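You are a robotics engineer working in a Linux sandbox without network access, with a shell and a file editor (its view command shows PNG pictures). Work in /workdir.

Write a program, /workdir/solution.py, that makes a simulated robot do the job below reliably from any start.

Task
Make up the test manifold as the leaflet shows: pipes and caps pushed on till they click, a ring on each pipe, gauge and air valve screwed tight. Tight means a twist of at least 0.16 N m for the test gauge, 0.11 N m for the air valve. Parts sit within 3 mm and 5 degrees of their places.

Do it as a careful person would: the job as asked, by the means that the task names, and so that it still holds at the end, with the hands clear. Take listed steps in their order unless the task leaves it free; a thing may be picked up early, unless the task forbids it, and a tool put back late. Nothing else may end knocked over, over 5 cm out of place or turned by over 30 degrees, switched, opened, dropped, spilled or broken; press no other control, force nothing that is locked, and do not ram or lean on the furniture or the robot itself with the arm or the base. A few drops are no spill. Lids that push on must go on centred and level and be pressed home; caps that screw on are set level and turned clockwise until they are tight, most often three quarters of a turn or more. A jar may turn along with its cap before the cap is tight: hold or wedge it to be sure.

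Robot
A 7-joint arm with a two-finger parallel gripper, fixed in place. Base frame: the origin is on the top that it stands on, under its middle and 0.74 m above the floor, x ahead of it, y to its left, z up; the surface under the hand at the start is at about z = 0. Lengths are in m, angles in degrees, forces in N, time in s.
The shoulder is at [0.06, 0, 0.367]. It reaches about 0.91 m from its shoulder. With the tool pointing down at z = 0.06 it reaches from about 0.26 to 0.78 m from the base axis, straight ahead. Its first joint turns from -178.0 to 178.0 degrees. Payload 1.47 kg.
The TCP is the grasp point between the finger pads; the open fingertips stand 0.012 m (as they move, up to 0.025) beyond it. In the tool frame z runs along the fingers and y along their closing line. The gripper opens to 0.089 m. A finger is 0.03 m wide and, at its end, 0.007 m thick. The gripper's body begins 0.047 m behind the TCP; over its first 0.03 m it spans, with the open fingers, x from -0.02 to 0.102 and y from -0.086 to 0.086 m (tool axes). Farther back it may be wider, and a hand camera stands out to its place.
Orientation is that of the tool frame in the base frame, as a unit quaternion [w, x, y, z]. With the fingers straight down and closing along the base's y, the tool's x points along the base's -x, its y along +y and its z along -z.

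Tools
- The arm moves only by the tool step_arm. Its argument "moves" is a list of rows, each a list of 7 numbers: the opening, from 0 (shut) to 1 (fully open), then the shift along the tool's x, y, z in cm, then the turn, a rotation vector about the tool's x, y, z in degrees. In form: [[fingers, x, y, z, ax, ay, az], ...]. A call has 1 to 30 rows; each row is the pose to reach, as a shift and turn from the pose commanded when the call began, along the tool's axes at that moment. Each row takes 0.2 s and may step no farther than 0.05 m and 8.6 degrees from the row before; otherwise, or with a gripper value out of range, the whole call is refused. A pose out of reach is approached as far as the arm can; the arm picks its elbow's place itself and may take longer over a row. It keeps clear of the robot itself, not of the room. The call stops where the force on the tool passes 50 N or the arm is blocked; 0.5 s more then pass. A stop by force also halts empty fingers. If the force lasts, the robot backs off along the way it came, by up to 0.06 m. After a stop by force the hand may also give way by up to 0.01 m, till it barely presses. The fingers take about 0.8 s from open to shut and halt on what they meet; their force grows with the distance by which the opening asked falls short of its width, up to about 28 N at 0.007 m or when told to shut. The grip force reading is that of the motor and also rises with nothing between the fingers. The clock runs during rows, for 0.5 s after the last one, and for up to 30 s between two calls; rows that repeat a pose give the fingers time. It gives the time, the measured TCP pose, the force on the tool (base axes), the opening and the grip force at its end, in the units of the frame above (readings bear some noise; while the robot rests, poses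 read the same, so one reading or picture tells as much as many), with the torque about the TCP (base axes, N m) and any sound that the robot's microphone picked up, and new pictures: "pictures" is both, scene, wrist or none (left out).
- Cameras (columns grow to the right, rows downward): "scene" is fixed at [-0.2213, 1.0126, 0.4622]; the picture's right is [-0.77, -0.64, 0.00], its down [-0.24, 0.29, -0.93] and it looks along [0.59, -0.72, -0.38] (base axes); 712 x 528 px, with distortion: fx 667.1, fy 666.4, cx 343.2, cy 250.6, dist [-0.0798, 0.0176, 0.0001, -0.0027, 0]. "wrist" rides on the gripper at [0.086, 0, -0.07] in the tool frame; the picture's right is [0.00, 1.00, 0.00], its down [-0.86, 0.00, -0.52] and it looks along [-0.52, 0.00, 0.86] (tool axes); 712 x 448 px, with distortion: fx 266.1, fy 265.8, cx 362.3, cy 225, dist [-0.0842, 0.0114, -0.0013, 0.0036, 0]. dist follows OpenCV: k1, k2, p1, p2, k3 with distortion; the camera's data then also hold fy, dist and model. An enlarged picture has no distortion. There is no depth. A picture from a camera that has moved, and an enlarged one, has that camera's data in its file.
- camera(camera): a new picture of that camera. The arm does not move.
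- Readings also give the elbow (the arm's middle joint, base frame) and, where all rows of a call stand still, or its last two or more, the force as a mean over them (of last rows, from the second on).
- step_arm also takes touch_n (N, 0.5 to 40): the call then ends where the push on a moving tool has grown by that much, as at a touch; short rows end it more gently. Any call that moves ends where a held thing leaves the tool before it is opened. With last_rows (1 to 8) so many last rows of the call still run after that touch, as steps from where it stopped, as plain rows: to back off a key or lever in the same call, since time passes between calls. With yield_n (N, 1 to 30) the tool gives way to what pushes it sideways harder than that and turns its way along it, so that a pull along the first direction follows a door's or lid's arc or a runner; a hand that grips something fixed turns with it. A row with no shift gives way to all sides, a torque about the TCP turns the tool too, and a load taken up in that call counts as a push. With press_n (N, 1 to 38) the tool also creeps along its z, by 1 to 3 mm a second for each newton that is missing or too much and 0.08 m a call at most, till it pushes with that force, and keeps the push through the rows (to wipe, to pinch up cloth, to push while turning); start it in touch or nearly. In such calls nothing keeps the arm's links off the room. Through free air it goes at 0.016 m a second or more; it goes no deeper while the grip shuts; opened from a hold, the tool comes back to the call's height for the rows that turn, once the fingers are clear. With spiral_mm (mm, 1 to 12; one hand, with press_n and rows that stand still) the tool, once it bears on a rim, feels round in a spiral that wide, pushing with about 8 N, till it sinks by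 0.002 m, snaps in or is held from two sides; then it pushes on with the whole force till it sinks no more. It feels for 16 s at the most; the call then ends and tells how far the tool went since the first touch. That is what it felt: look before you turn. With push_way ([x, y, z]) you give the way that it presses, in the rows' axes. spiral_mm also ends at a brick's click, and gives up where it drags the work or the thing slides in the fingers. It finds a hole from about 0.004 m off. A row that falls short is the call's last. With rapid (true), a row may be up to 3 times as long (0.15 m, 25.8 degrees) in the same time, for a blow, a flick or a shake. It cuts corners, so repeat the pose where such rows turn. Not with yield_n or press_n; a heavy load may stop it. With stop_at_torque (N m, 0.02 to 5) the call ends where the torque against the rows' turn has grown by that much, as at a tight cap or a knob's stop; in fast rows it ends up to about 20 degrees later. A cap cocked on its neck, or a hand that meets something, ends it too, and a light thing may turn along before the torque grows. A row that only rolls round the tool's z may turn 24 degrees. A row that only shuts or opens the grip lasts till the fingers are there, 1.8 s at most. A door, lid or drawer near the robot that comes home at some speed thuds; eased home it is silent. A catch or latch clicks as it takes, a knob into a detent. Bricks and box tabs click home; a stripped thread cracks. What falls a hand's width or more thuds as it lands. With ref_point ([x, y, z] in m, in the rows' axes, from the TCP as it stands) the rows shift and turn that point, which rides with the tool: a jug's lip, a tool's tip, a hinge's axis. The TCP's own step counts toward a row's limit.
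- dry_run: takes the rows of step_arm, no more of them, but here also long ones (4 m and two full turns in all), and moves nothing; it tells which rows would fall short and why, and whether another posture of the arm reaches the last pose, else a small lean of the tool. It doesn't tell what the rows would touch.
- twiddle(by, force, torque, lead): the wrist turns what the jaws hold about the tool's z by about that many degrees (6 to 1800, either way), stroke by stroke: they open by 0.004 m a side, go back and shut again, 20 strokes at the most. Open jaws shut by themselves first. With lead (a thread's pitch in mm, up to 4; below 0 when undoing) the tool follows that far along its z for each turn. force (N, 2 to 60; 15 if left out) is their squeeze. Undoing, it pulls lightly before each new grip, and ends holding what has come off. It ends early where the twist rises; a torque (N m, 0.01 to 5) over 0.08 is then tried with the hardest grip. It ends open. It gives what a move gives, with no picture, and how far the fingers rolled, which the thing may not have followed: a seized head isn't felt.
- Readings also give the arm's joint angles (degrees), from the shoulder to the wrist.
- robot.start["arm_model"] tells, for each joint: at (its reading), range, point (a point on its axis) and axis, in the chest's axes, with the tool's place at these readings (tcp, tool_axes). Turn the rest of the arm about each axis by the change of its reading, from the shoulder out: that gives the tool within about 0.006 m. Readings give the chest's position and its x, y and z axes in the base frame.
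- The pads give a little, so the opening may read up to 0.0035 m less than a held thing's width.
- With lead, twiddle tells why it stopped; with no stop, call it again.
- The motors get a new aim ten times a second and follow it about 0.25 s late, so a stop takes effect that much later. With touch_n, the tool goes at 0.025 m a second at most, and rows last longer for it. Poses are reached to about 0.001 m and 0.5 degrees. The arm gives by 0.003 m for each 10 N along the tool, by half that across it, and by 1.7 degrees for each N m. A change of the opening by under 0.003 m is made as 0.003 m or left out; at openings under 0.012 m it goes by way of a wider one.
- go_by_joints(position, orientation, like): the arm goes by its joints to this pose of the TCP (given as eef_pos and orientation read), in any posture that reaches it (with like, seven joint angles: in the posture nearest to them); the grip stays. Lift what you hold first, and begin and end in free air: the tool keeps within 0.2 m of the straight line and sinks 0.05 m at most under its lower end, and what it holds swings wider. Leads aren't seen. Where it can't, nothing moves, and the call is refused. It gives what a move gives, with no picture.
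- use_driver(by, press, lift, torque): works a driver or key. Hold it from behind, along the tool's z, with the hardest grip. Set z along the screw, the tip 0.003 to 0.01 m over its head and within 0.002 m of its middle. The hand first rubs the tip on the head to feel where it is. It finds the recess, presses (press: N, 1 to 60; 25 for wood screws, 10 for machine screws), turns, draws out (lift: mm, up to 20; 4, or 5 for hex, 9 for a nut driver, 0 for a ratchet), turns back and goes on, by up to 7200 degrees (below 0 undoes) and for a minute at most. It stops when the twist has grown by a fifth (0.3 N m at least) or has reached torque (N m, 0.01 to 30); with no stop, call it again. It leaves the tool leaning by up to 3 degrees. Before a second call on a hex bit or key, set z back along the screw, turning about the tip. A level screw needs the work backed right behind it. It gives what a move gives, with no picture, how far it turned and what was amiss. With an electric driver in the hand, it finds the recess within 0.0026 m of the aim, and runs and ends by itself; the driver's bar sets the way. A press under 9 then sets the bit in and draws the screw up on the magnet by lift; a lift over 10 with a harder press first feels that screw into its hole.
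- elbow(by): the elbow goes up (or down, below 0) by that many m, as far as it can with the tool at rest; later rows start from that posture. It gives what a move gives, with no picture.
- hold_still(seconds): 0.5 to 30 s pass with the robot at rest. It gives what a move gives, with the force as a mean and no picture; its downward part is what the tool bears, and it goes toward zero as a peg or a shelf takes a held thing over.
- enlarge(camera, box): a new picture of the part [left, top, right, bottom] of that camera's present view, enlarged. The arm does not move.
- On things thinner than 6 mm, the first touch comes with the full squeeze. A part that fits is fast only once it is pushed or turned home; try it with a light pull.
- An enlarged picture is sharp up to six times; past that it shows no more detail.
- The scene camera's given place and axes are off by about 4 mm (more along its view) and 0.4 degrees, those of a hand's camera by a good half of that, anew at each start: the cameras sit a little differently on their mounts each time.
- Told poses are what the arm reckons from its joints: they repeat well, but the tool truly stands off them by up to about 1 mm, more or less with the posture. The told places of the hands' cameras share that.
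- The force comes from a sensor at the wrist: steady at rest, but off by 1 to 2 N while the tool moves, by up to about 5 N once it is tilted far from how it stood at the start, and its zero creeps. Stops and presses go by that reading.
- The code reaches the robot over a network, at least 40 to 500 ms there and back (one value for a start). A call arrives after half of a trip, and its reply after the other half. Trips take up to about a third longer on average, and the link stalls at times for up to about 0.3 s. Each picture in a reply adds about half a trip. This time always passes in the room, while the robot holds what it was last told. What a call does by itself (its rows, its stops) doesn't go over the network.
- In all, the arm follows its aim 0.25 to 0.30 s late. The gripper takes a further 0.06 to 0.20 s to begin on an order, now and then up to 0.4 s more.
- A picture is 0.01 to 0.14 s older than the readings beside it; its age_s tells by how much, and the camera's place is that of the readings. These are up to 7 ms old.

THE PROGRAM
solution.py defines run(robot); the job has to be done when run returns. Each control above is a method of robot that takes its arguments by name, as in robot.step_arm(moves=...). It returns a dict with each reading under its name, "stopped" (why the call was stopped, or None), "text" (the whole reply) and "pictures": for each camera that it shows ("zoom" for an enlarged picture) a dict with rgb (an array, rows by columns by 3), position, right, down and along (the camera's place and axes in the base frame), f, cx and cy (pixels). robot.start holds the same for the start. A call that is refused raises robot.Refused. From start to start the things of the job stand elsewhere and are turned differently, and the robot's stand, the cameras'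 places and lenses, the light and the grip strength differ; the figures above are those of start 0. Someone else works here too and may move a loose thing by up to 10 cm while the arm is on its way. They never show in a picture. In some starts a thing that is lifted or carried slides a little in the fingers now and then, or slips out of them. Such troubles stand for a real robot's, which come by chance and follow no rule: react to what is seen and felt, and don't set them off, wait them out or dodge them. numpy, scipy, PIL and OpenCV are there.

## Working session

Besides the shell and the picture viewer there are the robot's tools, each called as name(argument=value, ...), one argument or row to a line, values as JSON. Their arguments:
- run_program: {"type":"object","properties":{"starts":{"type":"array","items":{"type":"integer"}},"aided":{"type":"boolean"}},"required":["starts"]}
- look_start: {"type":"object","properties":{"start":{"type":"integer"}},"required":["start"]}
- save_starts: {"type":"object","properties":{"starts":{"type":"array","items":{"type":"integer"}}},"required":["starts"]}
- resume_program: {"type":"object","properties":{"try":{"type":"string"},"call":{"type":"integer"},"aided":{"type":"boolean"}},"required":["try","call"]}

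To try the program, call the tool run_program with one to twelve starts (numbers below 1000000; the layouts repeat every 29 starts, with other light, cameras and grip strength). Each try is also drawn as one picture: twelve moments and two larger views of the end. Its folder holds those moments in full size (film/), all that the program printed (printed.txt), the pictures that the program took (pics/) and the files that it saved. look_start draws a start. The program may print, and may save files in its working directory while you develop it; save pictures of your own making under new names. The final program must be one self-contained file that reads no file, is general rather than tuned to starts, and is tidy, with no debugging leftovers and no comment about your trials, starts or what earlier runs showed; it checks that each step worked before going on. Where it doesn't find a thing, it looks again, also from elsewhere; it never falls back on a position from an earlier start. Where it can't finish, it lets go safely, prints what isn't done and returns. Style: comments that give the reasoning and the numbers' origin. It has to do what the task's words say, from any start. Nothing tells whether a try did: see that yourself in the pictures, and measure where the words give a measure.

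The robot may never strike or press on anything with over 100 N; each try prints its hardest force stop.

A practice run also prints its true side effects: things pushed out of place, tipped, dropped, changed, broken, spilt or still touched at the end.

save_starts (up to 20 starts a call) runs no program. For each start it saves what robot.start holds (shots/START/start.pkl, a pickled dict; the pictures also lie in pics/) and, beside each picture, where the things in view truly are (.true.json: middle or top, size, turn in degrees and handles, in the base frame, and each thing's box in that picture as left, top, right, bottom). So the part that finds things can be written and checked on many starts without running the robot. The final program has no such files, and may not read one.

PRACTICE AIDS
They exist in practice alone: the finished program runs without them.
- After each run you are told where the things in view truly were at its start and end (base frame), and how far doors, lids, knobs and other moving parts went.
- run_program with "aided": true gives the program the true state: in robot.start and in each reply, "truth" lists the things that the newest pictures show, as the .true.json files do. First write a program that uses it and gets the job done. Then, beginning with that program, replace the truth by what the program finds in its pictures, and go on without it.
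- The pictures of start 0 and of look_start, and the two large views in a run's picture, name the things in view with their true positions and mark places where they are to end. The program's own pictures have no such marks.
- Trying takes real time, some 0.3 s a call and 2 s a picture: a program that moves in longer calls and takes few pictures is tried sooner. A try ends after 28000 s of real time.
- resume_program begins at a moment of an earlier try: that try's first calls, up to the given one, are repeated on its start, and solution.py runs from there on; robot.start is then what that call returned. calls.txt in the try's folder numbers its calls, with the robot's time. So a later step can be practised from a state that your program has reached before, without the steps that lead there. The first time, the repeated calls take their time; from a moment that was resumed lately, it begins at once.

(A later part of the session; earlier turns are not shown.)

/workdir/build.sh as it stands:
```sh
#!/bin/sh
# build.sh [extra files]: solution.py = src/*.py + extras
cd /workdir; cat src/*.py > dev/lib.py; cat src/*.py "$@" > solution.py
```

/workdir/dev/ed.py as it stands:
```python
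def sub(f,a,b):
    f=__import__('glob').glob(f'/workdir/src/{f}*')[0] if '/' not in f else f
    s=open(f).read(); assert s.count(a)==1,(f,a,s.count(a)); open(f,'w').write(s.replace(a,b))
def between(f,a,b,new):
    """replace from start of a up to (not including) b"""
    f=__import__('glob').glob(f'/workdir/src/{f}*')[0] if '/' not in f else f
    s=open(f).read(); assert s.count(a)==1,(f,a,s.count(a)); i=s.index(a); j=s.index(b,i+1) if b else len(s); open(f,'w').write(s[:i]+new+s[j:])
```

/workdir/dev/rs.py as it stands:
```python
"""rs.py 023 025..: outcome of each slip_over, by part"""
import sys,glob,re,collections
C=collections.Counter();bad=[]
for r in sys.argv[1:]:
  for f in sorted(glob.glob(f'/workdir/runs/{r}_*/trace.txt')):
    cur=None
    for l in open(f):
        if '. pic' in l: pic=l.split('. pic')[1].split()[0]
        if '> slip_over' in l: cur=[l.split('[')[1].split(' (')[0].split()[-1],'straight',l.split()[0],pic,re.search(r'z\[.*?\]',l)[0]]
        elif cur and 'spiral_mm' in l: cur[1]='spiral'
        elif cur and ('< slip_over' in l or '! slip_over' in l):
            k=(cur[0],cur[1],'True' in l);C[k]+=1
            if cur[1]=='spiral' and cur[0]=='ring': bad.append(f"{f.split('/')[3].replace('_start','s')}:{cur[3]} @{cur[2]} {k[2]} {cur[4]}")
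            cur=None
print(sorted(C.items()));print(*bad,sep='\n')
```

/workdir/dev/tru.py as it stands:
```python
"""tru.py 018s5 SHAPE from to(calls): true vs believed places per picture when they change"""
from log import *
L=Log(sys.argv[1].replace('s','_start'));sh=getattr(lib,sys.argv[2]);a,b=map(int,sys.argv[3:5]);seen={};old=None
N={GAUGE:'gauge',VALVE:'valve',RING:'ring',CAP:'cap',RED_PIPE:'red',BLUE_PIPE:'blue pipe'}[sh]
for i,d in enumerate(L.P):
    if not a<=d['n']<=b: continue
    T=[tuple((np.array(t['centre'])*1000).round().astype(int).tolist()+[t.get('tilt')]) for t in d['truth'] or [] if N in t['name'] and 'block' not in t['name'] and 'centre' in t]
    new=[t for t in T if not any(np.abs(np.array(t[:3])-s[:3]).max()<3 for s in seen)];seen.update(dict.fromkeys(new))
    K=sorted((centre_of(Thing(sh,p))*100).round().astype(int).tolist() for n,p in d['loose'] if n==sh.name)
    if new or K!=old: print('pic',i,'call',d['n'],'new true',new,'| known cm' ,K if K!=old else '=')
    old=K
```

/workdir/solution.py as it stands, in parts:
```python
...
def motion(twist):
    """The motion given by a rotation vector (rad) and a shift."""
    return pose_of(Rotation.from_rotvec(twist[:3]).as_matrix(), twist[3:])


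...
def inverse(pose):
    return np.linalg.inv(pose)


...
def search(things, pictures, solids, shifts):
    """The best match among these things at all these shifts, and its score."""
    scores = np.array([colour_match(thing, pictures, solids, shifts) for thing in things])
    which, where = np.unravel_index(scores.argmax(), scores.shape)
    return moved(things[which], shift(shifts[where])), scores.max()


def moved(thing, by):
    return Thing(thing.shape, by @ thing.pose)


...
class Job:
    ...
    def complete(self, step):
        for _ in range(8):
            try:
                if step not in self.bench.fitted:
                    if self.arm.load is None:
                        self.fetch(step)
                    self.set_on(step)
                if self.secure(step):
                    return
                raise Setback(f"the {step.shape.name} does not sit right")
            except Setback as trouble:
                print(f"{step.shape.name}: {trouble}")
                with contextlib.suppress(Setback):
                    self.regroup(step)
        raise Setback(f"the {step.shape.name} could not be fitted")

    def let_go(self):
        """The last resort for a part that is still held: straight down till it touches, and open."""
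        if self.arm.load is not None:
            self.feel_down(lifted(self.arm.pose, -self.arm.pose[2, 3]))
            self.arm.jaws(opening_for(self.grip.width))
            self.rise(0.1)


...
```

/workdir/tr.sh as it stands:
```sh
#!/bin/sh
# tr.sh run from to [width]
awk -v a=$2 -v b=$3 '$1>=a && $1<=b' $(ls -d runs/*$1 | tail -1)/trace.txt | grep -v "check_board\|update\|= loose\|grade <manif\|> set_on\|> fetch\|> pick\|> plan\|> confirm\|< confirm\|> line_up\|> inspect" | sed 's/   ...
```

```bash
cd /workdir && for x in "88 150 154" "88 180 184" "110 62 66" "87 449 453" "91 641 645"; do set -- $x; echo "== $1"; ./tr.sh 031_start$1 $2 $3 140 | grep -v "! \|regroup\|clear_hand"; done; cd dev; OMP_NUM_THREADS=1 python tru.py 031s88 VALVE 140 230 | cut -c1-150;  OMP_NUM_THREADS=1 python rs.py 031 | tail -12 | cut -c1-200
```

```text
== 88
150 . 2r [ 0.37 -0.01 -0.03] [ 216.2 -156.7 100.6] F [ 0.1 -0.1 0.2] Tz 0.0 w 32.4 
151 . 5r [0.37 6.76 0. ] {'touch_n': 5} [ 216.9 -156.4 30.4] F [ 0.1 -0.2 0.3] Tz -0.01 w 32.4 
152 . 2r [ 0.14 -0. 0. ] [ 216. -157. 30.5] F [ 0. -0.1 0.3] Tz -0.01 w 12.4 
153 . 2r [ 0.37 -0. 0. ] [ 216. -157. 30.4] F [ 0. -0.1 0.3] Tz -0.01 w 32.4 
154 . 7r [ 0.37 -6.76 0. ] [ 216.6 -156.9 100.5] F [0. 0. 0.] Tz -0.02 w 32.4 
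154 PRINT air valve: the fingers did not close on the air valve
== 88
180 . pic 29 [290, 114, 426, 200]
180 grade <air valve [262. -95.8 9. ] tilt90.0 yaw-145.2> 0.82
181 . 2r [ 0.37 -0.01 0.23] [251.3 -79.9 101.7] F [0.4 0. 0.5] Tz 0.02 w 32.4 
182 . 5r [0.37 6.06 0. ] {'touch_n': 5} [250.8 -79.5 31.4] F [ 0.3 -0.1 0.4] Tz 0.01 w 32.4 
183 . 2r [0.14 0. 0. ] [250.8 -79.5 31.5] F [ 0.4 -0.1 0.5] Tz 0.03 w 20.8 
184 . 7r [ 0.14 -6.06 0. ] [250.5 -79.7 91.8] F [0.1 0.3 0.5] Tz 0.01 w 12.4 STOP  6: the held thing left the tool 
184 PRINT air valve: the part slipped out of the fingers
== 110
62 . pic 14 [264, 219, 472, 349]
62 grade <test gauge [130.6 427.9 12. ] tilt90.0 yaw-0.5> 0.86
63 . 2r [ 0.72 -0.06 0.17] [131. 370.8 98.7] F [-0.2 -0.4 -0.4] Tz 0.01 w 64.2 
64 . 5r [0.72 4.95 0. ] {'touch_n': 5} [131. 370.7 28.7] F [-0.2 -0.3 0.2] Tz 0.01 w 64.2 
65 . 2r [0.5 0. 0. ] [131.3 370.7 28.9] F [-0. -0.2 0.4] Tz 0.02 w 50.2 
66 . 7r [ 0.5 -4.95 0. ] [131.5 370.3 98.4] F [-0.2 -0.4 -0.1] Tz 0.01 w 43.7 STOP  7: the held thing left the tool 
66 PRINT test gauge: the part slipped out of the fingers
== 87
449 . 2r [ 0.36 0.03 -0. ] [359.7 723.4 101.6] F [-0.3 0.1 -0.1] Tz -0.08 w 32.5 
450 . 5r [0.36 6.06 0. ] {'touch_n': 5} [359.3 723.1 31.8] F [-0.3 0.1 -0.1] Tz -0.07 w 32.5 
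451 . 2r [0.14 0. 0. ] [359.2 723. 31.7] F [-0.4 0.1 -0.1] Tz -0.08 w 20.3 
452 . 7r [ 0.14 -6.06 0. ] [359.1 723.7 100.9] F [-0.6 0.4 -0.4] Tz -0.1 w 20.3 
452 < fetch None
452 > insert [ring (115, 40)]
453 . J[ 45 38 1 89 0 51 -38] [491.9 447.7 170.3] F [ 0.5 -0.1 0.3] Tz -0.02 w 12.5 STOP the held thing left the tool HEARD thud 
453 PRINT ring: the part slipped out of the fingers
== 91
641 . pic 97 [300, 121, 419, 195]
641 grade <cap [ 178.5 -119.2 0. ] tilt0.0 yaw0.0> 0.94
642 . 2r [0.41 0.01 0. ] [ 179.8 -121.3 101.9] F [ 0.6 0. -0.8] Tz 0.02 w 36.7 
643 . 5r [ 0.41 6.06 -0. ] {'touch_n': 5} [ 180. -120.9 31.2] F [ 0.5 0.4 -0.9] Tz 0.02 w 36.7 
644 . 2r [ 0.19 -0. -0. ] [ 179.9 -120.9 31.2] F [ 0.5 0.4 -0.8] Tz 0.02 w 25.0 
645 . 7r [ 0.19 -6.06 -0. ] [ 179.3 -120.6 101.5] F [ 0.6 0.4 -1.1] Tz 0.03 w 14.0 STOP  7: the held thing left the tool 
645 PRINT cap: the part slipped out of the fingers
pic 19 call 141 new true [(215, -155, 9, 90)] | known cm [[22, -15, 1]]
pic 23 call 158 new true [(247, -75, 9, 90)] | known cm []
pic 28 call 176 new true [] | known cm [[25, -8, 1]]
pic 30 call 188 new true [(243, -70, 9, 90)] | known cm []
pic 35 call 205 new true [] | known cm [[24, -7, 1]]
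pic 37 call 223 new true [(551, -131, 9, 90)] | known cm [[55, -13, 1]]
031s110:89 @578 False z[ 0.  0. -1.]
031s110:104 @638 True z[-0. -0. -1.]
031s115:62 @422 False z[-0.07 -0.25 -0.97]
031s87:59 @429 True z[ 0.  0. -1.]
031s87:76 @513 True z[-0.25  0.07 -0.96]
031s88:75 @496 True z[ 0.25  0.43 -0.87]
031s88:80 @523 True z[ 0.  0. -1.]
031s89:67 @465 True z[-0. -0. -1.]
031s90:73 @509 True z[ 0. -0. -1.]
031s96:66 @472 False z[ 0.43  0.25 -0.87]
031s96:91 @581 True z[ 0.  0. -1.]
031s99:72 @478 True z[-0.18 -0.18 -0.97]
```

```bash
cd /workdir && cat src/20_kin.py; grep -n -i "trial\|start [0-9]\|run [0-9]\|debug\|todo\|seen once\|earlier\|practice" src/*.py
```

```text
# ---------------------------------------------------------------- the robot's shape

FULL_OPENING = 0.0888
PAD_HALF_WIDTH = 15 * MM
LENS, CAMERA = (0.086, 0, -0.07), (0.09, 0, -0.085)     # in the tool frame: eye point, housing's middle


def fingertip(opening):
    """How far the tips stand beyond the TCP: 12 mm when open (data sheet), then
    farther as they swing on 55 mm links that are parallel at an 18 mm opening."""
    return np.sqrt(0.055 ** 2 - (opening / 2 - 9 * MM) ** 2) - 30 * MM


def box_skin(xs, ys, zs, spacing):
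    """Points all over the faces of a box, given by its limits."""
    ticks = [np.linspace(a, b, int(np.ceil(abs(b - a) / spacing)) + 1) for a, b in (xs, ys, zs)]
    points = grid(*ticks)
    return points[((points == points.min(0)) | (points == points.max(0))).any(1)]


@lru_cache(maxsize=None)
def hand_balls(opening_mm):
    """The hand as balls (x, y, z, radius) in the tool frame. The pads are exact; the
    farther a piece is from them, the more it is padded."""
    inner, tip = opening_mm / 2, fingertip(opening_mm * MM) / MM
    openings = (0, 21, 53, 89)
    knuckle = (0, np.interp(opening_mm, openings, (51, 62, 74, 86)),
               np.interp(opening_mm, openings, (-41, -43, -52, -69)))
    joint = (0, inner + 32, tip - 62)
    link = np.linspace((0, inner + 15, tip - 43), joint, 4)
    pad = np.vstack([box_skin((-15, 15), (inner, inner + 7), (tip - 44, tip), 7.5),
                     grid((-8, 0, 8), [inner + 14], np.linspace(tip - 44, tip - 11, 5))])
    links = np.vstack([link - 12 * X, link, link + 12 * X, np.linspace(joint, knuckle, 4),
                       np.linspace(knuckle, (0, 50, -90), 5)])
    body = []
    for z, back, front in zip(np.linspace(-50, -150, 8), np.linspace(-19, -35, 8),
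                              np.linspace(27, 35, 8)):
        layer = box_skin((back, front), (-48, 48), (z, z), 12)
        rim = (np.abs(layer[:, 1]) > 47) | (layer[:, 0] < back + 1) | (layer[:, 0] > front - 1)
        body.append(layer[rim] if body else layer)
    fittings = np.vstack([box_skin((-55, -35), (-16, 16), (-120, -83), 20),
                          grid([0], (-11, 0, 11), [0]).repeat(4, 0)
                          + np.tile([(75, 0, -81), (96, 0, -68), (108, 0, -87), (86, 0, -101)], (3, 1)),
                          np.linspace((40, 0, -124), (78, 0, -96), 4)])
    mirror = (1, -1, 1)
    pieces = [(pad, 0), (pad * mirror, 0), (links, 4), (links * mirror, 4),
              (np.vstack(body), 5), (fittings, 6)]
    return np.vstack([np.c_[points, np.full(len(points), r)] for points, r in pieces]) * MM


class Kinematics:
    """The arm as robot.start["arm_model"] tells it. Postures come in stacks (n x 7)."""

    def __init__(self, start):
        model = start["arm_model"]
        chest = pose_of(np.array(start["chest axes"]).T, start["chest position"])
        self.at = np.radians(model["at"])
        self.low, self.high = np.radians(model["range"]).T
        self.low[3] = np.radians(22)        # straight moves count the arm as stretched at 24
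        self.high[5] = np.radians(140)      # bent farther, the hand may meet the forearm
        self.axes = unit(np.array(model["axis"]) @ chest[:3, :3].T)
        self.points = apply(chest, model["point"])
        self.tool = chest @ pose_of(np.array(model["tool_axes"]).T, model["tcp"])
        self.shoulder = self.points[0]
        self.cross = np.array([np.cross(np.eye(3), axis) for axis in self.axes])

        # Balls along the links: (the joint that they ride behind, centre, radius).
        _, shoulder, upper, elbow, wrist, _, flange = self.points
        forearm = wrist - self.axes[4] * ((wrist - elbow) @ self.axes[4])
        knuckle = flange - self.axes[6] * ((flange - wrist) @ self.axes[6])
        balls = [(2, p, 0.065) for p in np.linspace(shoulder, upper, 5)[1:]]
        balls += [(3, elbow, 0.08)]
        balls += [(3, p, 0.055) for p in np.linspace(forearm, wrist, 7)]
        balls += [(5, knuckle, 0.055), (5, (knuckle + flange) / 2, 0.048), (5, flange, 0.048)]
        self.ball_joint, self.ball_centre, self.ball_radius = map(np.array, zip(*balls))

    def motions(self, postures):
        """How each link has moved from the model's posture (n x 7 x 4 x 4)."""
        angle = (postures - self.at)[..., None, None]
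        each = np.zeros(postures.shape + (4, 4))
        axes = np.eye(3) + np.sin(angle) * self.cross + (1 - np.cos(angle)) * (self.cross @ self.cross)
        each[..., :3, :3] = axes
        each[..., :3, 3] = self.points - (axes @ self.points[..., None])[..., 0]
        each[..., 3, 3] = 1
        for joint in range(1, 7):
            each[:, joint] = each[:, joint - 1] @ each[:, joint]
        return each

    def tool_poses(self, postures):
        return self.motions(postures)[:, 6] @ self.tool

    def link_centres(self, postures):
        moved = self.motions(postures)[:, self.ball_joint]
        return (moved[..., :3, :3] @ self.ball_centre[..., None])[..., 0] + moved[..., :3, 3]

    def solve(self, poses, seeds, spare=6, rounds=40):
        """Damped least squares from the seeds, keeping `spare` degrees off the joint
        limits. Gives the postures and which of them reach their pose."""
        postures = np.array(seeds, float)
        low, high = self.low + np.radians(spare), self.high - np.radians(spare)
        busy = np.arange(len(postures))
        for _ in range(rounds):
            moved = self.motions(postures[busy])
            tool = moved[:, 6] @ self.tool
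            twist = Rotation.from_matrix(poses[busy, :3, :3] @ np.swapaxes(tool[:, :3, :3], 1, 2))
            # A radian counts as 0.3 m, about the hand's length.
            error = np.hstack([poses[busy, :3, 3] - tool[:, :3, 3], 0.3 * twist.as_rotvec()])
            off = np.linalg.norm(error, axis=1) > 0.3 * MM
            busy, moved, tool, error = busy[off], moved[off], tool[off], error[off]
            if not len(busy):
                break
            axes = (moved[..., :3, :3] @ self.axes[..., None])[..., 0]
            points = (moved[..., :3, :3] @ self.points[..., None])[..., 0] + moved[..., :3, 3]
            rates = np.concatenate([np.cross(axes, tool[:, None, :3, 3] - points), 0.3 * axes], 2)
            normal = np.swapaxes(rates, 1, 2) @ rates + 3e-4 * np.eye(6)
            step = (rates @ np.linalg.solve(normal, error[..., None]))[..., 0]
            step /= np.maximum(1, np.abs(step).max(1, keepdims=True) / 0.4)
            postures[busy] = np.clip(postures[busy] + step, low, high)
        reached = np.ones(len(postures), bool)
        reached[busy] = False
        return postures, reached

    def seeds(self, pose):
        """Postures to solve a pose from: the elbow up or to a side, the wrist any way round."""
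        azimuth = heading(apply(pose, -0.25 * Z) - self.shoulder)
        seeds = np.radians([(azimuth - side, 0, side, 125, roll, bend, 0) for side in (0, -50, 50)
                            for roll, bend in ((0, 55), (-80, 55), (80, 55), (-140, -45), (140, -45))])
        x_axis = np.swapaxes(self.tool_poses(seeds)[:, :3, :3], 1, 2) @ pose[:3, 0]
        seeds[:, 6] = np.arctan2(x_axis[:, 1], x_axis[:, 0])
        other_way = seeds[np.abs(seeds[:, 6]) > 2.2] * (1, 1, 1, 1, 1, 1, -1)
        return np.clip(np.vstack([seeds, other_way]), self.low, self.high)


src/55_fit.py:166:    """The best pose near a place for a part that may lie any way, from ever finer trials."""
src/55_fit.py:172:        trials = [moved(thing, heart @ motion(np.r_[twist * scale, 0, 0, 0]) @ inverse(heart))
src/55_fit.py:174:        thing, _ = search([thing, *trials], pictures, solids, grid(ticks, ticks, ticks))
```

```bash
cd /workdir && PYTHONPATH=dev python - <<'E'
from ed import *
sub('55','may lie any way, from ever finer trials.','may lie any way, sought in ever finer steps.')
sub('55','''        trials = [moved(thing, heart @ motion(np.r_[twist * scale, 0, 0, 0]) @ inverse(heart))
                  for twist in twists[:count]]
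        thing, _ = search([thing, *trials],''','''        turned = [moved(thing, heart @ motion(np.r_[twist * scale, 0, 0, 0]) @ inverse(heart))
                  for twist in twists[:count]]
        thing, _ = search([thing, *turned],''')
sub('90','''    except Setback as trouble:
        with contextlib.suppress(Setback):
            job.let_go()''','''    except Exception as trouble:        # whatever stops the job, a held part has to be set down
        with contextlib.suppress(Setback):
            job.let_go()''')
E
./build.sh dev/dbg.py; python -c "import ast;ast.parse(open('solution.py').read())"; rm -rf tmp/src_032; cp -r src tmp/src_032; df -h . | tail -1
```

```text
/dev/vda        252G   11G   71G  14% /
```

run_program(
  starts=[93,94,95,97,98,100,101,102,103,104,109,114],
  aided=true,
)

```text
start 93: the program ran to its end; ended at 1604 s after 723 calls; force stops 0; side effects: none; picture: runs/032_start93/film.png
truly, at the start (base frame, m): black crimp ring middle [0.294, 0.105, 0.004], turned -33.0 degrees; black crimp ring middle [0.375, 0.066, 0.004], turned 36.0 degrees; black crimp ring middle [0.446, 0.192, 0.004], turned -96.0 degrees; black crimp ring middle [0.467, 0.295, 0.004], turned 2.0 degrees; blue pipe stub middle [0.604, 0.221, 0.061], turned -151.0 degrees; blue pipe stub middle [0.589, 0.145, 0.061], turned -151.0 degrees; red pipe stub middle [0.56, 0.197, 0.061], turned -151.0 degrees; red pipe stub middle [0.633, 0.169, 0.061], turned -151.0 degrees; push-fit cap middle [0.198, -0.142, 0.014], turned -66.0 degrees; push-fit cap middle [0.42, -0.251, 0.014], turned -130.0 degrees; push-fit cap middle [0.455, -0.217, 0.014], turned 76.0 degrees; push-fit cap middle [0.267, -0.18, 0.014], turned 95.0 degrees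; test gauge middle [0.208, -0.439, 0.012], turned 179.0 degrees; air valve middle [0.533, -0.18, 0.009], turned 165.0 degrees; gauge block middle [0.29, -0.304, 0.01], turned -135.0 degrees; thread tape spool middle [0.353, -0.566, 0.008], turned -135.0 degrees
truly, at the end (base frame, m): black crimp ring middle [0.385, -0.167, 0.086], turned 1.0 degrees; black crimp ring middle [0.448, -0.103, 0.086], turned -41.0 degrees; black crimp ring middle [0.36, -0.078, 0.086], turned 23.0 degrees; black crimp ring middle [0.424, -0.015, 0.086], turned -87.0 degrees; blue pipe stub middle [0.424, -0.015, 0.125], turned 45.0 degrees; blue pipe stub middle [0.36, -0.078, 0.125], turned 45.0 degrees; red pipe stub middle [0.449, -0.103, 0.125], turned 166.0 degrees; red pipe stub middle [0.385, -0.167, 0.125], turned 45.0 degrees; push-fit cap middle [0.385, -0.167, 0.159], turned 159.0 degrees; push-fit cap middle [0.449, -0.103, 0.159], turned 95.0 degrees; push-fit cap middle [0.424, -0.015, 0.159], turned -59.0 degrees; push-fit cap middle [0.36, -0.078, 0.159], turned -39.0 degrees; test gauge middle [0.512, -0.039, 0.097], turned -133.0 degrees; air valve middle [0.487, 0.049, 0.083], turned 122.0 degrees; manifold board middle [0.438, -0.057, 0.041], turned -135.0 degrees; leaflet middle [0.659, -0.255, 0.133], turned -135.0 degrees
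@449 ring: the fingers did not close on the ring
@722 The manifold is made up.
calls 722 pics 112 robot 1603s cpu 162s real 1688s

start 94: the program ran to its end; ended at 1575 s after 714 calls; force stops 0; side effects: none; picture: runs/032_start94/film.png
truly, at the start (base frame, m): black crimp ring middle [0.421, 0.443, 0.004], turned -47.0 degrees; black crimp ring middle [0.369, 0.694, 0.004], turned 28.0 degrees; black crimp ring middle [0.091, 0.559, 0.004], turned 2.0 degrees; black crimp ring middle [0.114, 0.459, 0.004], turned 90.0 degrees; blue pipe stub middle [0.235, 0.6, 0.061], turned -103.0 degrees; blue pipe stub middle [0.283, 0.537, 0.061], turned -103.0 degrees; red pipe stub middle [0.224, 0.551, 0.061], turned -103.0 degrees; red pipe stub middle [0.294, 0.586, 0.061], turned -103.0 degrees; push-fit cap middle [0.176, 0.028, 0.014], turned -56.0 degrees; push-fit cap middle [0.345, -0.069, 0.014], turned 15.0 degrees; push-fit cap middle [0.186, 0.267, 0.014], turned -9.0 degrees; push-fit cap middle [0.451, 0.046, 0.014], turned 35.0 degrees; test gauge middle [0.327, 0.094, 0.039], turned -89.0 degrees; air valve middle [0.295, -0.034, 0.009], turned 167.0 degrees; manifold board middle [0.3, 0.32, 0.041], turned -90.0 degrees; peg block middle [0.259, 0.569, 0.017], turned -103.0 degrees
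truly, at the end (base frame, m): black crimp ring middle [0.26, 0.339, 0.086], turned 121.0 degrees; black crimp ring middle [0.34, 0.205, 0.086], turned -88.0 degrees; black crimp ring middle [0.26, 0.249, 0.086], turned 153.0 degrees; black crimp ring middle [0.34, 0.295, 0.086], turned 135.0 degrees; blue pipe stub middle [0.259, 0.339, 0.125], turned 91.0 degrees; blue pipe stub middle [0.26, 0.249, 0.125], turned 90.0 degrees; red pipe stub middle [0.34, 0.295, 0.125], turned 90.0 degrees; red pipe stub middle [0.34, 0.205, 0.125], turned 90.0 degrees; push-fit cap middle [0.34, 0.295, 0.159], turned -146.0 degrees; push-fit cap middle [0.26, 0.249, 0.159], turned -75.0 degrees; push-fit cap middle [0.259, 0.339, 0.159], turned -98.0 degrees; push-fit cap middle [0.34, 0.205, 0.159], turned -55.0 degrees; test gauge middle [0.339, 0.385, 0.097], turned -89.0 degrees; air valve middle [0.259, 0.429, 0.083], turned 151.0 degrees; manifold board middle [0.3, 0.319, 0.041], turned -90.0 degrees; leaflet middle [0.575, 0.331, 0.133], turned -89.0 degrees
@477 ring: the fingers did not close on the ring
@713 The manifold is made up.
calls 713 pics 114 robot 1574s cpu 126s real 1631s

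start 95: the program ran to its end; ended at 1611 s after 828 calls; force stops 0; side effects: none; picture: runs/032_start95/film.png
truly, at the start (base frame, m): black crimp ring middle [0.748, 0.254, 0.004], turned 82.0 degrees; black crimp ring middle [0.48, 0.207, 0.004], turned 46.0 degrees; black crimp ring middle [0.544, -0.043, 0.004], turned 170.0 degrees; black crimp ring middle [0.593, 0.26, 0.004], turned -50.0 degrees; blue pipe stub middle [0.642, 0.222, 0.061], turned -143.0 degrees; blue pipe stub middle [0.639, 0.144, 0.061], turned -143.0 degrees; red pipe stub middle [0.602, 0.191, 0.061], turned -143.0 degrees; red pipe stub middle [0.678, 0.174, 0.061], turned -143.0 degrees; push-fit cap middle [0.312, 0.177, 0.014], turned 177.0 degrees; push-fit cap middle [0.253, -0.088, 0.014], turned 66.0 degrees; push-fit cap middle [0.455, -0.162, 0.014], turned 54.0 degrees; push-fit cap middle [0.177, -0.108, 0.014], turned -34.0 degrees; test gauge middle [0.147, -0.232, 0.012], turned -17.0 degrees; air valve middle [0.498, -0.122, 0.009], turned -27.0 degrees; manifold board middle [0.438, 0.014, 0.041], turned -135.0 degrees
truly, at the end (base frame, m): black crimp ring middle [0.358, -0.001, 0.086], turned 101.0 degrees; black crimp ring middle [0.446, -0.028, 0.086], turned -150.0 degrees; black crimp ring middle [0.423, 0.06, 0.086], turned 108.0 degrees; black crimp ring middle [0.381, -0.09, 0.086], turned 67.0 degrees; blue pipe stub middle [0.423, 0.061, 0.125], turned 44.0 degrees; blue pipe stub middle [0.358, -0.002, 0.125], turned 44.0 degrees; red pipe stub middle [0.446, -0.028, 0.125], turned 44.0 degrees; red pipe stub middle [0.381, -0.09, 0.125], turned 33.0 degrees; push-fit cap middle [0.358, -0.002, 0.159], turned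 54.0 degrees; push-fit cap middle [0.381, -0.09, 0.159], turned -68.0 degrees; push-fit cap middle [0.423, 0.061, 0.159], turned -1.0 degrees; push-fit cap middle [0.446, -0.028, 0.159], turned -169.0 degrees; test gauge middle [0.511, 0.034, 0.097], turned -136.0 degrees; air valve middle [0.488, 0.123, 0.083], turned 109.0 degrees; manifold board middle [0.436, 0.018, 0.041], turned -136.0 degrees; leaflet middle [0.645, -0.195, 0.133], turned -136.0 degrees
@401 ring: the ring does not go on
@530 ring: the fingers did not close on the ring
@631 cap: the part slipped out of the fingers
@659 cap: the part slipped out of the fingers
@827 The manifold is made up.
calls 827 pics 143 robot 1610s cpu 158s real 1738s

start 97: the program ran to its end; ended at 1316 s after 714 calls; force stops 0; side effects: none; picture: runs/032_start97/film.png
truly, at the start (base frame, m): black crimp ring middle [0.225, 0.462, 0.004], turned 74.0 degrees; black crimp ring middle [0.237, 0.395, 0.004], turned -143.0 degrees; black crimp ring middle [0.154, 0.391, 0.004], turned 42.0 degrees; black crimp ring middle [0.196, 0.625, 0.004], turned -5.0 degrees; blue pipe stub middle [0.376, 0.592, 0.061], turned -94.0 degrees; blue pipe stub middle [0.432, 0.538, 0.061], turned -94.0 degrees; red pipe stub middle [0.372, 0.542, 0.061], turned -94.0 degrees; red pipe stub middle [0.435, 0.588, 0.061], turned -94.0 degrees; push-fit cap middle [0.228, 0.214, 0.014], turned -132.0 degrees; push-fit cap middle [0.502, 0.228, 0.014], turned -172.0 degrees; push-fit cap middle [0.24, 0.343, 0.014], turned -79.0 degrees; push-fit cap middle [0.18, 0.028, 0.014], turned 178.0 degrees; test gauge middle [0.304, 0.061, 0.012], turned -52.0 degrees; air valve middle [0.479, 0.299, 0.009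], turned -170.0 degrees
truly, at the end (base frame, m): black crimp ring middle [0.389, 0.295, 0.086], turned -90.0 degrees; black crimp ring middle [0.31, 0.25, 0.086], turned -78.0 degrees; black crimp ring middle [0.39, 0.205, 0.086], turned -1.0 degrees; black crimp ring middle [0.31, 0.34, 0.086], turned 3.0 degrees; blue pipe stub middle [0.309, 0.34, 0.125], turned 91.0 degrees; blue pipe stub middle [0.31, 0.25, 0.125], turned 90.0 degrees; red pipe stub middle [0.389, 0.295, 0.125], turned 90.0 degrees; red pipe stub middle [0.39, 0.205, 0.125], turned 90.0 degrees; push-fit cap middle [0.31, 0.25, 0.159], turned 151.0 degrees; push-fit cap middle [0.39, 0.205, 0.159], turned 98.0 degrees; push-fit cap middle [0.309, 0.34, 0.159], turned -169.0 degrees; push-fit cap middle [0.389, 0.295, 0.159], turned 88.0 degrees; test gauge middle [0.389, 0.385, 0.097], turned -91.0 degrees; air valve middle [0.309, 0.43, 0.083], turned 0.0 degrees; manifold board middle [0.349, 0.32, 0.041], turned -90.0 degrees; leaflet middle [0.638, 0.325, 0.133], turned -88.0 degrees
@564 cap: the part slipped out of the fingers
@713 The manifold is made up.
calls 713 pics 114 robot 1315s cpu 143s real 1462s

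start 98: the program ran to its end; ended at 1277 s after 664 calls; force stops 0; side effects: none; picture: runs/032_start98/film.png
truly, at the start (base frame, m): black crimp ring middle [0.468, 0.198, 0.004], turned 172.0 degrees; black crimp ring middle [0.375, 0.071, 0.004], turned -60.0 degrees; black crimp ring middle [0.417, 0.149, 0.004], turned 68.0 degrees; black crimp ring middle [0.59, 0.247, 0.004], turned 163.0 degrees; blue pipe stub middle [0.645, 0.173, 0.061], turned -104.0 degrees; blue pipe stub middle [0.691, 0.11, 0.061], turned -104.0 degrees; red pipe stub middle [0.633, 0.125, 0.061], turned -104.0 degrees; red pipe stub middle [0.703, 0.159, 0.061], turned -104.0 degrees; push-fit cap middle [0.517, -0.169, 0.014], turned -157.0 degrees; push-fit cap middle [0.467, -0.186, 0.014], turned -27.0 degrees; push-fit cap middle [0.285, -0.193, 0.014], turned -130.0 degrees; push-fit cap middle [0.096, -0.174, 0.014], turned 160.0 degrees; test gauge middle [0.175, -0.352, 0.012], turned -48.0 degrees; air valve middle [0.423, -0.246, 0.009], turned 104.0 degrees
truly, at the end (base frame, m): black crimp ring middle [0.423, -0.014, 0.086], turned 13.0 degrees; black crimp ring middle [0.359, -0.078, 0.086], turned -166.0 degrees; black crimp ring middle [0.447, -0.103, 0.086], turned 121.0 degrees; black crimp ring middle [0.383, -0.166, 0.086], turned 165.0 degrees; blue pipe stub middle [0.422, -0.014, 0.125], turned 77.0 degrees; blue pipe stub middle [0.358, -0.078, 0.125], turned 45.0 degrees; red pipe stub middle [0.447, -0.103, 0.125], turned 45.0 degrees; red pipe stub middle [0.383, -0.166, 0.125], turned 44.0 degrees; push-fit cap middle [0.422, -0.014, 0.159], turned 70.0 degrees; push-fit cap middle [0.358, -0.078, 0.159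], turned -163.0 degrees; push-fit cap middle [0.447, -0.103, 0.159], turned 94.0 degrees; push-fit cap middle [0.383, -0.166, 0.159], turned 40.0 degrees; test gauge middle [0.511, -0.04, 0.097], turned -133.0 degrees; air valve middle [0.486, 0.049, 0.083], turned -30.0 degrees; manifold board middle [0.436, -0.057, 0.041], turned -135.0 degrees; leaflet middle [0.627, -0.283, 0.133], turned -134.0 degrees
@664 The manifold is made up.
calls 664 pics 104 robot 1277s cpu 118s real 1404s

start 100: the program ran to its end; ended at 1504 s after 785 calls; force stops 0; side effects: none; picture: runs/032_start100/film.png
truly, at the start (base frame, m): black crimp ring middle [0.106, 0.368, 0.004], turned -10.0 degrees; black crimp ring middle [0.24, 0.454, 0.004], turned 46.0 degrees; black crimp ring middle [0.23, 0.514, 0.004], turned 169.0 degrees; black crimp ring middle [0.489, 0.66, 0.004], turned -6.0 degrees; blue pipe stub middle [0.387, 0.535, 0.061], turned -74.0 degrees; blue pipe stub middle [0.458, 0.504, 0.061], turned -74.0 degrees; red pipe stub middle [0.4, 0.487, 0.061], turned -74.0 degrees; red pipe stub middle [0.444, 0.552, 0.061], turned -74.0 degrees; push-fit cap middle [0.238, 0.09, 0.014], turned -155.0 degrees; push-fit cap middle [0.27, 0.03, 0.014], turned 58.0 degrees; push-fit cap middle [0.23, 0.184, 0.014], turned 136.0 degrees; push-fit cap middle [0.259, -0.065, 0.014], turned 102.0 degrees; test gauge middle [0.32, -0.194, 0.012], turned -175.0 degrees; air valve middle [0.473, 0.184, 0.009], turned 42.0 degrees; manifold board middle [0.35, 0.27, 0.041], turned -90.0 degrees; peg block middle [0.422, 0.52, 0.017], turned -74.0 degrees
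truly, at the end (base frame, m): black crimp ring middle [0.39, 0.155, 0.086], turned 146.0 degrees; black crimp ring middle [0.309, 0.2, 0.086], turned -89.0 degrees; black crimp ring middle [0.309, 0.29, 0.086], turned 114.0 degrees; black crimp ring middle [0.389, 0.245, 0.086], turned -30.0 degrees; blue pipe stub middle [0.309, 0.29, 0.125], turned 120.0 degrees; blue pipe stub middle [0.31, 0.2, 0.125], turned 106.0 degrees; red pipe stub middle [0.39, 0.245, 0.125], turned 105.0 degrees; red pipe stub middle [0.39, 0.155, 0.125], turned 90.0 degrees; push-fit cap middle [0.31, 0.2, 0.159], turned -73.0 degrees; push-fit cap middle [0.309, 0.29, 0.159], turned -31.0 degrees; push-fit cap middle [0.39, 0.155, 0.159], turned 53.0 degrees; push-fit cap middle [0.39, 0.245, 0.159], turned 13.0 degrees; test gauge middle [0.389, 0.335, 0.097], turned -89.0 degrees; air valve middle [0.309, 0.38, 0.083], turned 114.0 degrees; manifold board middle [0.349, 0.27, 0.041], turned -90.0 degrees; leaflet middle [0.624, 0.312, 0.133], turned -93.0 degrees
@471 ring: the fingers did not close on the ring
@693 cap: the part slipped out of the fingers
@781 The manifold is made up.
calls 781 pics 122 robot 1504s cpu 161s real 1675s

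start 101: the program ran to its end; ended at 1561 s after 726 calls; force stops 0; side effects: none; picture: runs/032_start101/film.png
truly, at the start (base frame, m): black crimp ring middle [0.264, 0.192, 0.004], turned 132.0 degrees; black crimp ring middle [0.352, 0.133, 0.004], turned -77.0 degrees; black crimp ring middle [0.537, -0.138, 0.004], turned -66.0 degrees; black crimp ring middle [0.365, 0.058, 0.004], turned 135.0 degrees; blue pipe stub middle [0.512, 0.123, 0.061], turned -115.0 degrees; blue pipe stub middle [0.545, 0.052, 0.061], turned -115.0 degrees; red pipe stub middle [0.491, 0.078, 0.061], turned -115.0 degrees; red pipe stub middle [0.566, 0.098, 0.061], turned -115.0 degrees; push-fit cap middle [0.431, -0.248, 0.014], turned -144.0 degrees; push-fit cap middle [0.209, -0.121, 0.014], turned -158.0 degrees; push-fit cap middle [0.085, -0.152, 0.014], turned 71.0 degrees; push-fit cap middle [0.178, -0.24, 0.014], turned -49.0 degrees; test gauge middle [0.275, 0.006, 0.012], turned -68.0 degrees; air valve middle [0.364, -0.339, 0.009], turned -109.0 degrees; manifold board middle [0.368, -0.127, 0.041], turned -135.0 degrees; peg block middle [0.528, 0.088, 0.017], turned -115.0 degrees
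truly, at the end (base frame, m): black crimp ring middle [0.353, -0.085, 0.086], turned -96.0 degrees; black crimp ring middle [0.29, -0.148, 0.086], turned -152.0 degrees; black crimp ring middle [0.315, -0.237, 0.086], turned 21.0 degrees; black crimp ring middle [0.378, -0.173, 0.086], turned 75.0 degrees; blue pipe stub middle [0.353, -0.085, 0.125], turned 75.0 degrees; blue pipe stub middle [0.29, -0.148, 0.125], turned -165.0 degrees; red pipe stub middle [0.378, -0.173, 0.125], turned 45.0 degrees; red pipe stub middle [0.315, -0.237, 0.125], turned 45.0 degrees; push-fit cap middle [0.353, -0.085, 0.159], turned 82.0 degrees; push-fit cap middle [0.29, -0.148, 0.159], turned 69.0 degrees; push-fit cap middle [0.315, -0.237, 0.159], turned -34.0 degrees; push-fit cap middle [0.378, -0.173, 0.159], turned 176.0 degrees; test gauge middle [0.442, -0.109, 0.097], turned -137.0 degrees; air valve middle [0.417, -0.021, 0.083], turned -74.0 degrees; manifold board middle [0.367, -0.127, 0.041], turned -135.0 degrees; leaflet middle [0.588, -0.313, 0.133], turned -134.0 degrees
@610 cap: the hand was stopped on its way down to the cap
@724 The manifold is made up.
calls 724 pics 112 robot 1560s cpu 173s real 1660s

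start 102: the program ran to its end; ended at 1339 s after 685 calls; force stops 0; side effects: none; picture: runs/032_start102/film.png
truly, at the start (base frame, m): black crimp ring middle [0.426, 0.449, 0.004], turned 138.0 degrees; black crimp ring middle [0.226, 0.391, 0.004], turned 25.0 degrees; black crimp ring middle [0.459, 0.329, 0.004], turned 152.0 degrees; blue pipe stub middle [0.33, 0.379, 0.061], turned -120.0 degrees; blue pipe stub middle [0.357, 0.306, 0.061], turned -120.0 degrees; red pipe stub middle [0.305, 0.336, 0.061], turned -120.0 degrees; red pipe stub middle [0.382, 0.349, 0.061], turned -120.0 degrees; push-fit cap middle [0.282, -0.217, 0.014], turned -1.0 degrees; push-fit cap middle [0.209, -0.198, 0.014], turned -38.0 degrees; push-fit cap middle [0.338, -0.201, 0.014], turned 52.0 degrees; push-fit cap middle [0.206, -0.25, 0.014], turned -73.0 degrees; test gauge middle [0.404, -0.351, 0.012], turned 92.0 degrees; air valve middle [0.524, -0.172, 0.009], turned -8.0 degrees; gauge block middle [0.42, -0.21, 0.01], turned -90.0 degrees; manifold board middle [0.35, 0.07, 0.041], turned -90.0 degrees; leaflet middle [0.623, 0.119, 0.133], turned -84.0 degrees
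truly, at the end (base frame, m): black crimp ring middle [0.39, 0.046, 0.086], turned -46.0 degrees; black crimp ring middle [0.39, -0.044, 0.086], turned -71.0 degrees; black crimp ring middle [0.31, 0.0, 0.086], turned 37.0 degrees; black crimp ring middle [0.31, 0.091, 0.086], turned 168.0 degrees; blue pipe stub middle [0.31, 0.091, 0.125], turned -165.0 degrees; blue pipe stub middle [0.31, 0.001, 0.125], turned 90.0 degrees; red pipe stub middle [0.39, 0.046, 0.125], turned -165.0 degrees; red pipe stub middle [0.39, -0.044, 0.125], turned -180.0 degrees; push-fit cap middle [0.31, 0.001, 0.159], turned 59.0 degrees; push-fit cap middle [0.31, 0.091, 0.159], turned -113.0 degrees; push-fit cap middle [0.39, 0.046, 0.159], turned -38.0 degrees; push-fit cap middle [0.39, -0.044, 0.159], turned -164.0 degrees; test gauge middle [0.39, 0.136, 0.097], turned -89.0 degrees; air valve middle [0.31, 0.181, 0.083], turned 32.0 degrees; manifold board middle [0.35, 0.071, 0.041], turned -90.0 degrees; leaflet middle [0.623, 0.119, 0.133], turned -84.0 degrees
@442 ring: the fingers did not close on the ring
@685 The manifold is made up.
calls 685 pics 110 robot 1339s cpu 168s real 1523s

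start 103: the program ran to its end; ended at 1573 s after 744 calls; force stops 0; side effects: none; picture: runs/032_start103/film.png
truly, at the start (base frame, m): black crimp ring middle [0.223, 0.371, 0.004], turned 149.0 degrees; black crimp ring middle [0.14, 0.34, 0.004], turned -29.0 degrees; black crimp ring middle [0.306, 0.43, 0.004], turned 32.0 degrees; black crimp ring middle [0.495, 0.271, 0.004], turned -176.0 degrees; blue pipe stub middle [0.394, 0.514, 0.061], turned -111.0 degrees; blue pipe stub middle [0.432, 0.446, 0.061], turned -111.0 degrees; red pipe stub middle [0.376, 0.467, 0.061], turned -111.0 degrees; red pipe stub middle [0.45, 0.492, 0.061], turned -111.0 degrees; push-fit cap middle [0.154, 0.265, 0.014], turned -102.0 degrees; push-fit cap middle [0.236, 0.287, 0.014], turned -57.0 degrees; push-fit cap middle [0.467, 0.067, 0.014], turned 95.0 degrees; push-fit cap middle [0.424, -0.12, 0.014], turned -148.0 degrees; test gauge middle [0.296, -0.154, 0.039], turned 152.0 degrees; air valve middle [0.259, -0.06, 0.009], turned 19.0 degrees; leaflet middle [0.629, 0.17, 0.133], turned -90.0 degrees; manifold board middle [0.35, 0.17, 0.041], turned -90.0 degrees
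truly, at the end (base frame, m): black crimp ring middle [0.31, 0.1, 0.086], turned -50.0 degrees; black crimp ring middle [0.31, 0.19, 0.086], turned -150.0 degrees; black crimp ring middle [0.391, 0.056, 0.086], turned -33.0 degrees; black crimp ring middle [0.39, 0.145, 0.086], turned 118.0 degrees; blue pipe stub middle [0.31, 0.19, 0.125], turned 90.0 degrees; blue pipe stub middle [0.31, 0.1, 0.125], turned -135.0 degrees; red pipe stub middle [0.39, 0.146, 0.125], turned 90.0 degrees; red pipe stub middle [0.39, 0.056, 0.125], turned 90.0 degrees; push-fit cap middle [0.31, 0.19, 0.159], turned 168.0 degrees; push-fit cap middle [0.31, 0.1, 0.159], turned -146.0 degrees; push-fit cap middle [0.39, 0.146, 0.159], turned 6.0 degrees; push-fit cap middle [0.39, 0.056, 0.159], turned 121.0 degrees; test gauge middle [0.39, 0.236, 0.097], turned -88.0 degrees; air valve middle [0.31, 0.28, 0.083], turned 131.0 degrees; manifold board middle [0.35, 0.17, 0.041], turned -90.0 degrees; leaflet middle [0.629, 0.17, 0.133], turned -90.0 degrees
@134 air valve: the part slipped out of the fingers
@419 ring: the part slipped out of the fingers
@532 ring: the fingers did not close on the ring
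@744 The manifold is made up.
calls 744 pics 125 robot 1572s cpu 149s real 1601s

start 104: the program ran to its end; ended at 1327 s after 693 calls; force stops 0; side effects: none; picture: runs/032_start104/film.png
truly, at the start (base frame, m): black crimp ring middle [0.362, 0.343, 0.004], turned -178.0 degrees; black crimp ring middle [0.308, 0.051, 0.004], turned 169.0 degrees; black crimp ring middle [0.35, -0.238, 0.004], turned 131.0 degrees; black crimp ring middle [0.378, -0.074, 0.004], turned 42.0 degrees; blue pipe stub middle [0.327, 0.127, 0.061], turned -42.0 degrees; blue pipe stub middle [0.405, 0.139, 0.061], turned -42.0 degrees; red pipe stub middle [0.365, 0.094, 0.061], turned -42.0 degrees; red pipe stub middle [0.367, 0.172, 0.061], turned -42.0 degrees; push-fit cap middle [0.6, -0.375, 0.014], turned -157.0 degrees; push-fit cap middle [0.389, -0.21, 0.014], turned 176.0 degrees; push-fit cap middle [0.552, 0.128, 0.014], turned -58.0 degrees; push-fit cap middle [0.664, -0.234, 0.014], turned 158.0 degrees; test gauge middle [0.553, -0.325, 0.012], turned 142.0 degrees; air valve middle [0.738, -0.093, 0.009], turned 26.0 degrees; blue tape roll middle [0.438, 0.467, 0.024], turned -45.0 degrees; peg block middle [0.366, 0.133, 0.017], turned -42.0 degrees
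truly, at the end (base frame, m): black crimp ring middle [0.509, -0.071, 0.086], turned -14.0 degrees; black crimp ring middle [0.573, -0.134, 0.086], turned -111.0 degrees; black crimp ring middle [0.661, -0.11, 0.086], turned 166.0 degrees; black crimp ring middle [0.598, -0.046, 0.086], turned 48.0 degrees; blue pipe stub middle [0.51, -0.071, 0.125], turned 135.0 degrees; blue pipe stub middle [0.573, -0.134, 0.125], turned 136.0 degrees; red pipe stub middle [0.598, -0.046, 0.125], turned 135.0 degrees; red pipe stub middle [0.662, -0.11, 0.125], turned 135.0 degrees; push-fit cap middle [0.51, -0.071, 0.159], turned 157.0 degrees; push-fit cap middle [0.573, -0.134, 0.159], turned 131.0 degrees; push-fit cap middle [0.598, -0.046, 0.159], turned -103.0 degrees; push-fit cap middle [0.662, -0.11, 0.159], turned 113.0 degrees; test gauge middle [0.534, 0.018, 0.097], turned -47.0 degrees; air valve middle [0.446, -0.007, 0.083], turned 166.0 degrees; manifold board middle [0.552, -0.057, 0.041], turned -45.0 degrees; gauge block middle [0.799, -0.205, 0.01], turned -45.0 degrees
@692 The manifold is made up.
calls 692 pics 105 robot 1326s cpu 114s real 1408s

start 109: the program ran to its end; ended at 1510 s after 746 calls; force stops 0; side effects: none; picture: runs/032_start109/film.png
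truly, at the start (base frame, m): black crimp ring middle [0.058, 0.611, 0.004], turned 112.0 degrees; black crimp ring middle [0.226, 0.424, 0.004], turned 160.0 degrees; black crimp ring middle [0.22, 0.369, 0.004], turned 43.0 degrees; black crimp ring middle [0.038, 0.453, 0.004], turned -70.0 degrees; blue pipe stub middle [0.284, 0.625, 0.061], turned -66.0 degrees; blue pipe stub middle [0.359, 0.604, 0.061], turned -66.0 degrees; red pipe stub middle [0.304, 0.58, 0.061], turned -66.0 degrees; red pipe stub middle [0.339, 0.65, 0.061], turned -66.0 degrees; push-fit cap middle [0.523, 0.058, 0.014], turned -156.0 degrees; push-fit cap middle [0.467, 0.196, 0.014], turned -160.0 degrees; push-fit cap middle [0.246, 0.043, 0.014], turned 131.0 degrees; push-fit cap middle [0.499, 0.12, 0.014], turned -169.0 degrees; test gauge middle [0.458, -0.084, 0.012], turned -141.0 degrees; air valve middle [0.216, 0.147, 0.009], turned 146.0 degrees; gauge block middle [0.42, 0.04, 0.01], turned -90.0 degrees; manifold board middle [0.35, 0.32, 0.041], turned -90.0 degrees
truly, at the end (base frame, m): black crimp ring middle [0.39, 0.296, 0.086], turned -19.0 degrees; black crimp ring middle [0.39, 0.206, 0.086], turned 18.0 degrees; black crimp ring middle [0.31, 0.341, 0.086], turned -117.0 degrees; black crimp ring middle [0.31, 0.251, 0.086], turned 22.0 degrees; blue pipe stub middle [0.31, 0.341, 0.125], turned 120.0 degrees; blue pipe stub middle [0.31, 0.251, 0.125], turned 90.0 degrees; red pipe stub middle [0.39, 0.296, 0.125], turned 105.0 degrees; red pipe stub middle [0.39, 0.206, 0.125], turned 90.0 degrees; push-fit cap middle [0.39, 0.206, 0.159], turned -155.0 degrees; push-fit cap middle [0.39, 0.296, 0.159], turned -131.0 degrees; push-fit cap middle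 [0.31, 0.341, 0.159], turned 42.0 degrees; push-fit cap middle [0.31, 0.251, 0.159], turned 102.0 degrees; test gauge middle [0.39, 0.386, 0.097], turned -88.0 degrees; air valve middle [0.31, 0.431, 0.083], turned -10.0 degrees; manifold board middle [0.35, 0.321, 0.041], turned -90.0 degrees; leaflet middle [0.634, 0.303, 0.133], turned -91.0 degrees
@157 air valve: the hand was stopped on its way down to the air valve
@498 ring: the part slipped out of the fingers
@744 The manifold is made up.
calls 744 pics 119 robot 1509s cpu 139s real 1582s

start 114: the program ran to its end; ended at 1360 s after 698 calls; force stops 0; side effects: none; picture: runs/032_start114/film.png
truly, at the start (base frame, m): black crimp ring middle [0.169, 0.529, 0.004], turned -152.0 degrees; black crimp ring middle [0.119, 0.522, 0.004], turned -107.0 degrees; black crimp ring middle [0.451, 0.49, 0.004], turned -81.0 degrees; black crimp ring middle [0.435, 0.274, 0.004], turned 131.0 degrees; blue pipe stub middle [0.328, 0.609, 0.061], turned -93.0 degrees; blue pipe stub middle [0.385, 0.557, 0.061], turned -93.0 degrees; red pipe stub middle [0.325, 0.559, 0.061], turned -93.0 degrees; red pipe stub middle [0.388, 0.606, 0.061], turned -93.0 degrees; push-fit cap middle [0.152, 0.02, 0.014], turned 14.0 degrees; push-fit cap middle [0.133, 0.263, 0.014], turned 125.0 degrees; push-fit cap middle [0.213, -0.043, 0.014], turned -101.0 degrees; push-fit cap middle [0.197, 0.077, 0.014], turned -25.0 degrees; test gauge middle [0.516, 0.017, 0.012], turned 99.0 degrees; air valve middle [0.288, 0.029, 0.009], turned 144.0 degrees; manifold board middle [0.3, 0.32, 0.041], turned -90.0 degrees; peg block middle [0.357, 0.583, 0.017], turned -93.0 degrees
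truly, at the end (base frame, m): black crimp ring middle [0.261, 0.25, 0.086], turned -121.0 degrees; black crimp ring middle [0.34, 0.296, 0.086], turned -58.0 degrees; black crimp ring middle [0.26, 0.341, 0.086], turned 136.0 degrees; black crimp ring middle [0.34, 0.206, 0.086], turned -82.0 degrees; blue pipe stub middle [0.26, 0.341, 0.125], turned 90.0 degrees; blue pipe stub middle [0.26, 0.251, 0.125], turned 90.0 degrees; red pipe stub middle [0.34, 0.296, 0.125], turned 105.0 degrees; red pipe stub middle [0.34, 0.206, 0.125], turned 90.0 degrees; push-fit cap middle [0.34, 0.206, 0.159], turned -62.0 degrees; push-fit cap middle [0.26, 0.341, 0.159], turned 36.0 degrees; push-fit cap middle [0.34, 0.296, 0.159], turned 168.0 degrees; push-fit cap middle [0.26, 0.251, 0.159], turned -114.0 degrees; test gauge middle [0.34, 0.386, 0.097], turned -89.0 degrees; air valve middle [0.26, 0.431, 0.083], turned 47.0 degrees; manifold board middle [0.3, 0.321, 0.041], turned -90.0 degrees; leaflet middle [0.589, 0.299, 0.133], turned -92.0 degrees
@696 The manifold is made up.
calls 696 pics 107 robot 1359s cpu 136s real 1499s
```

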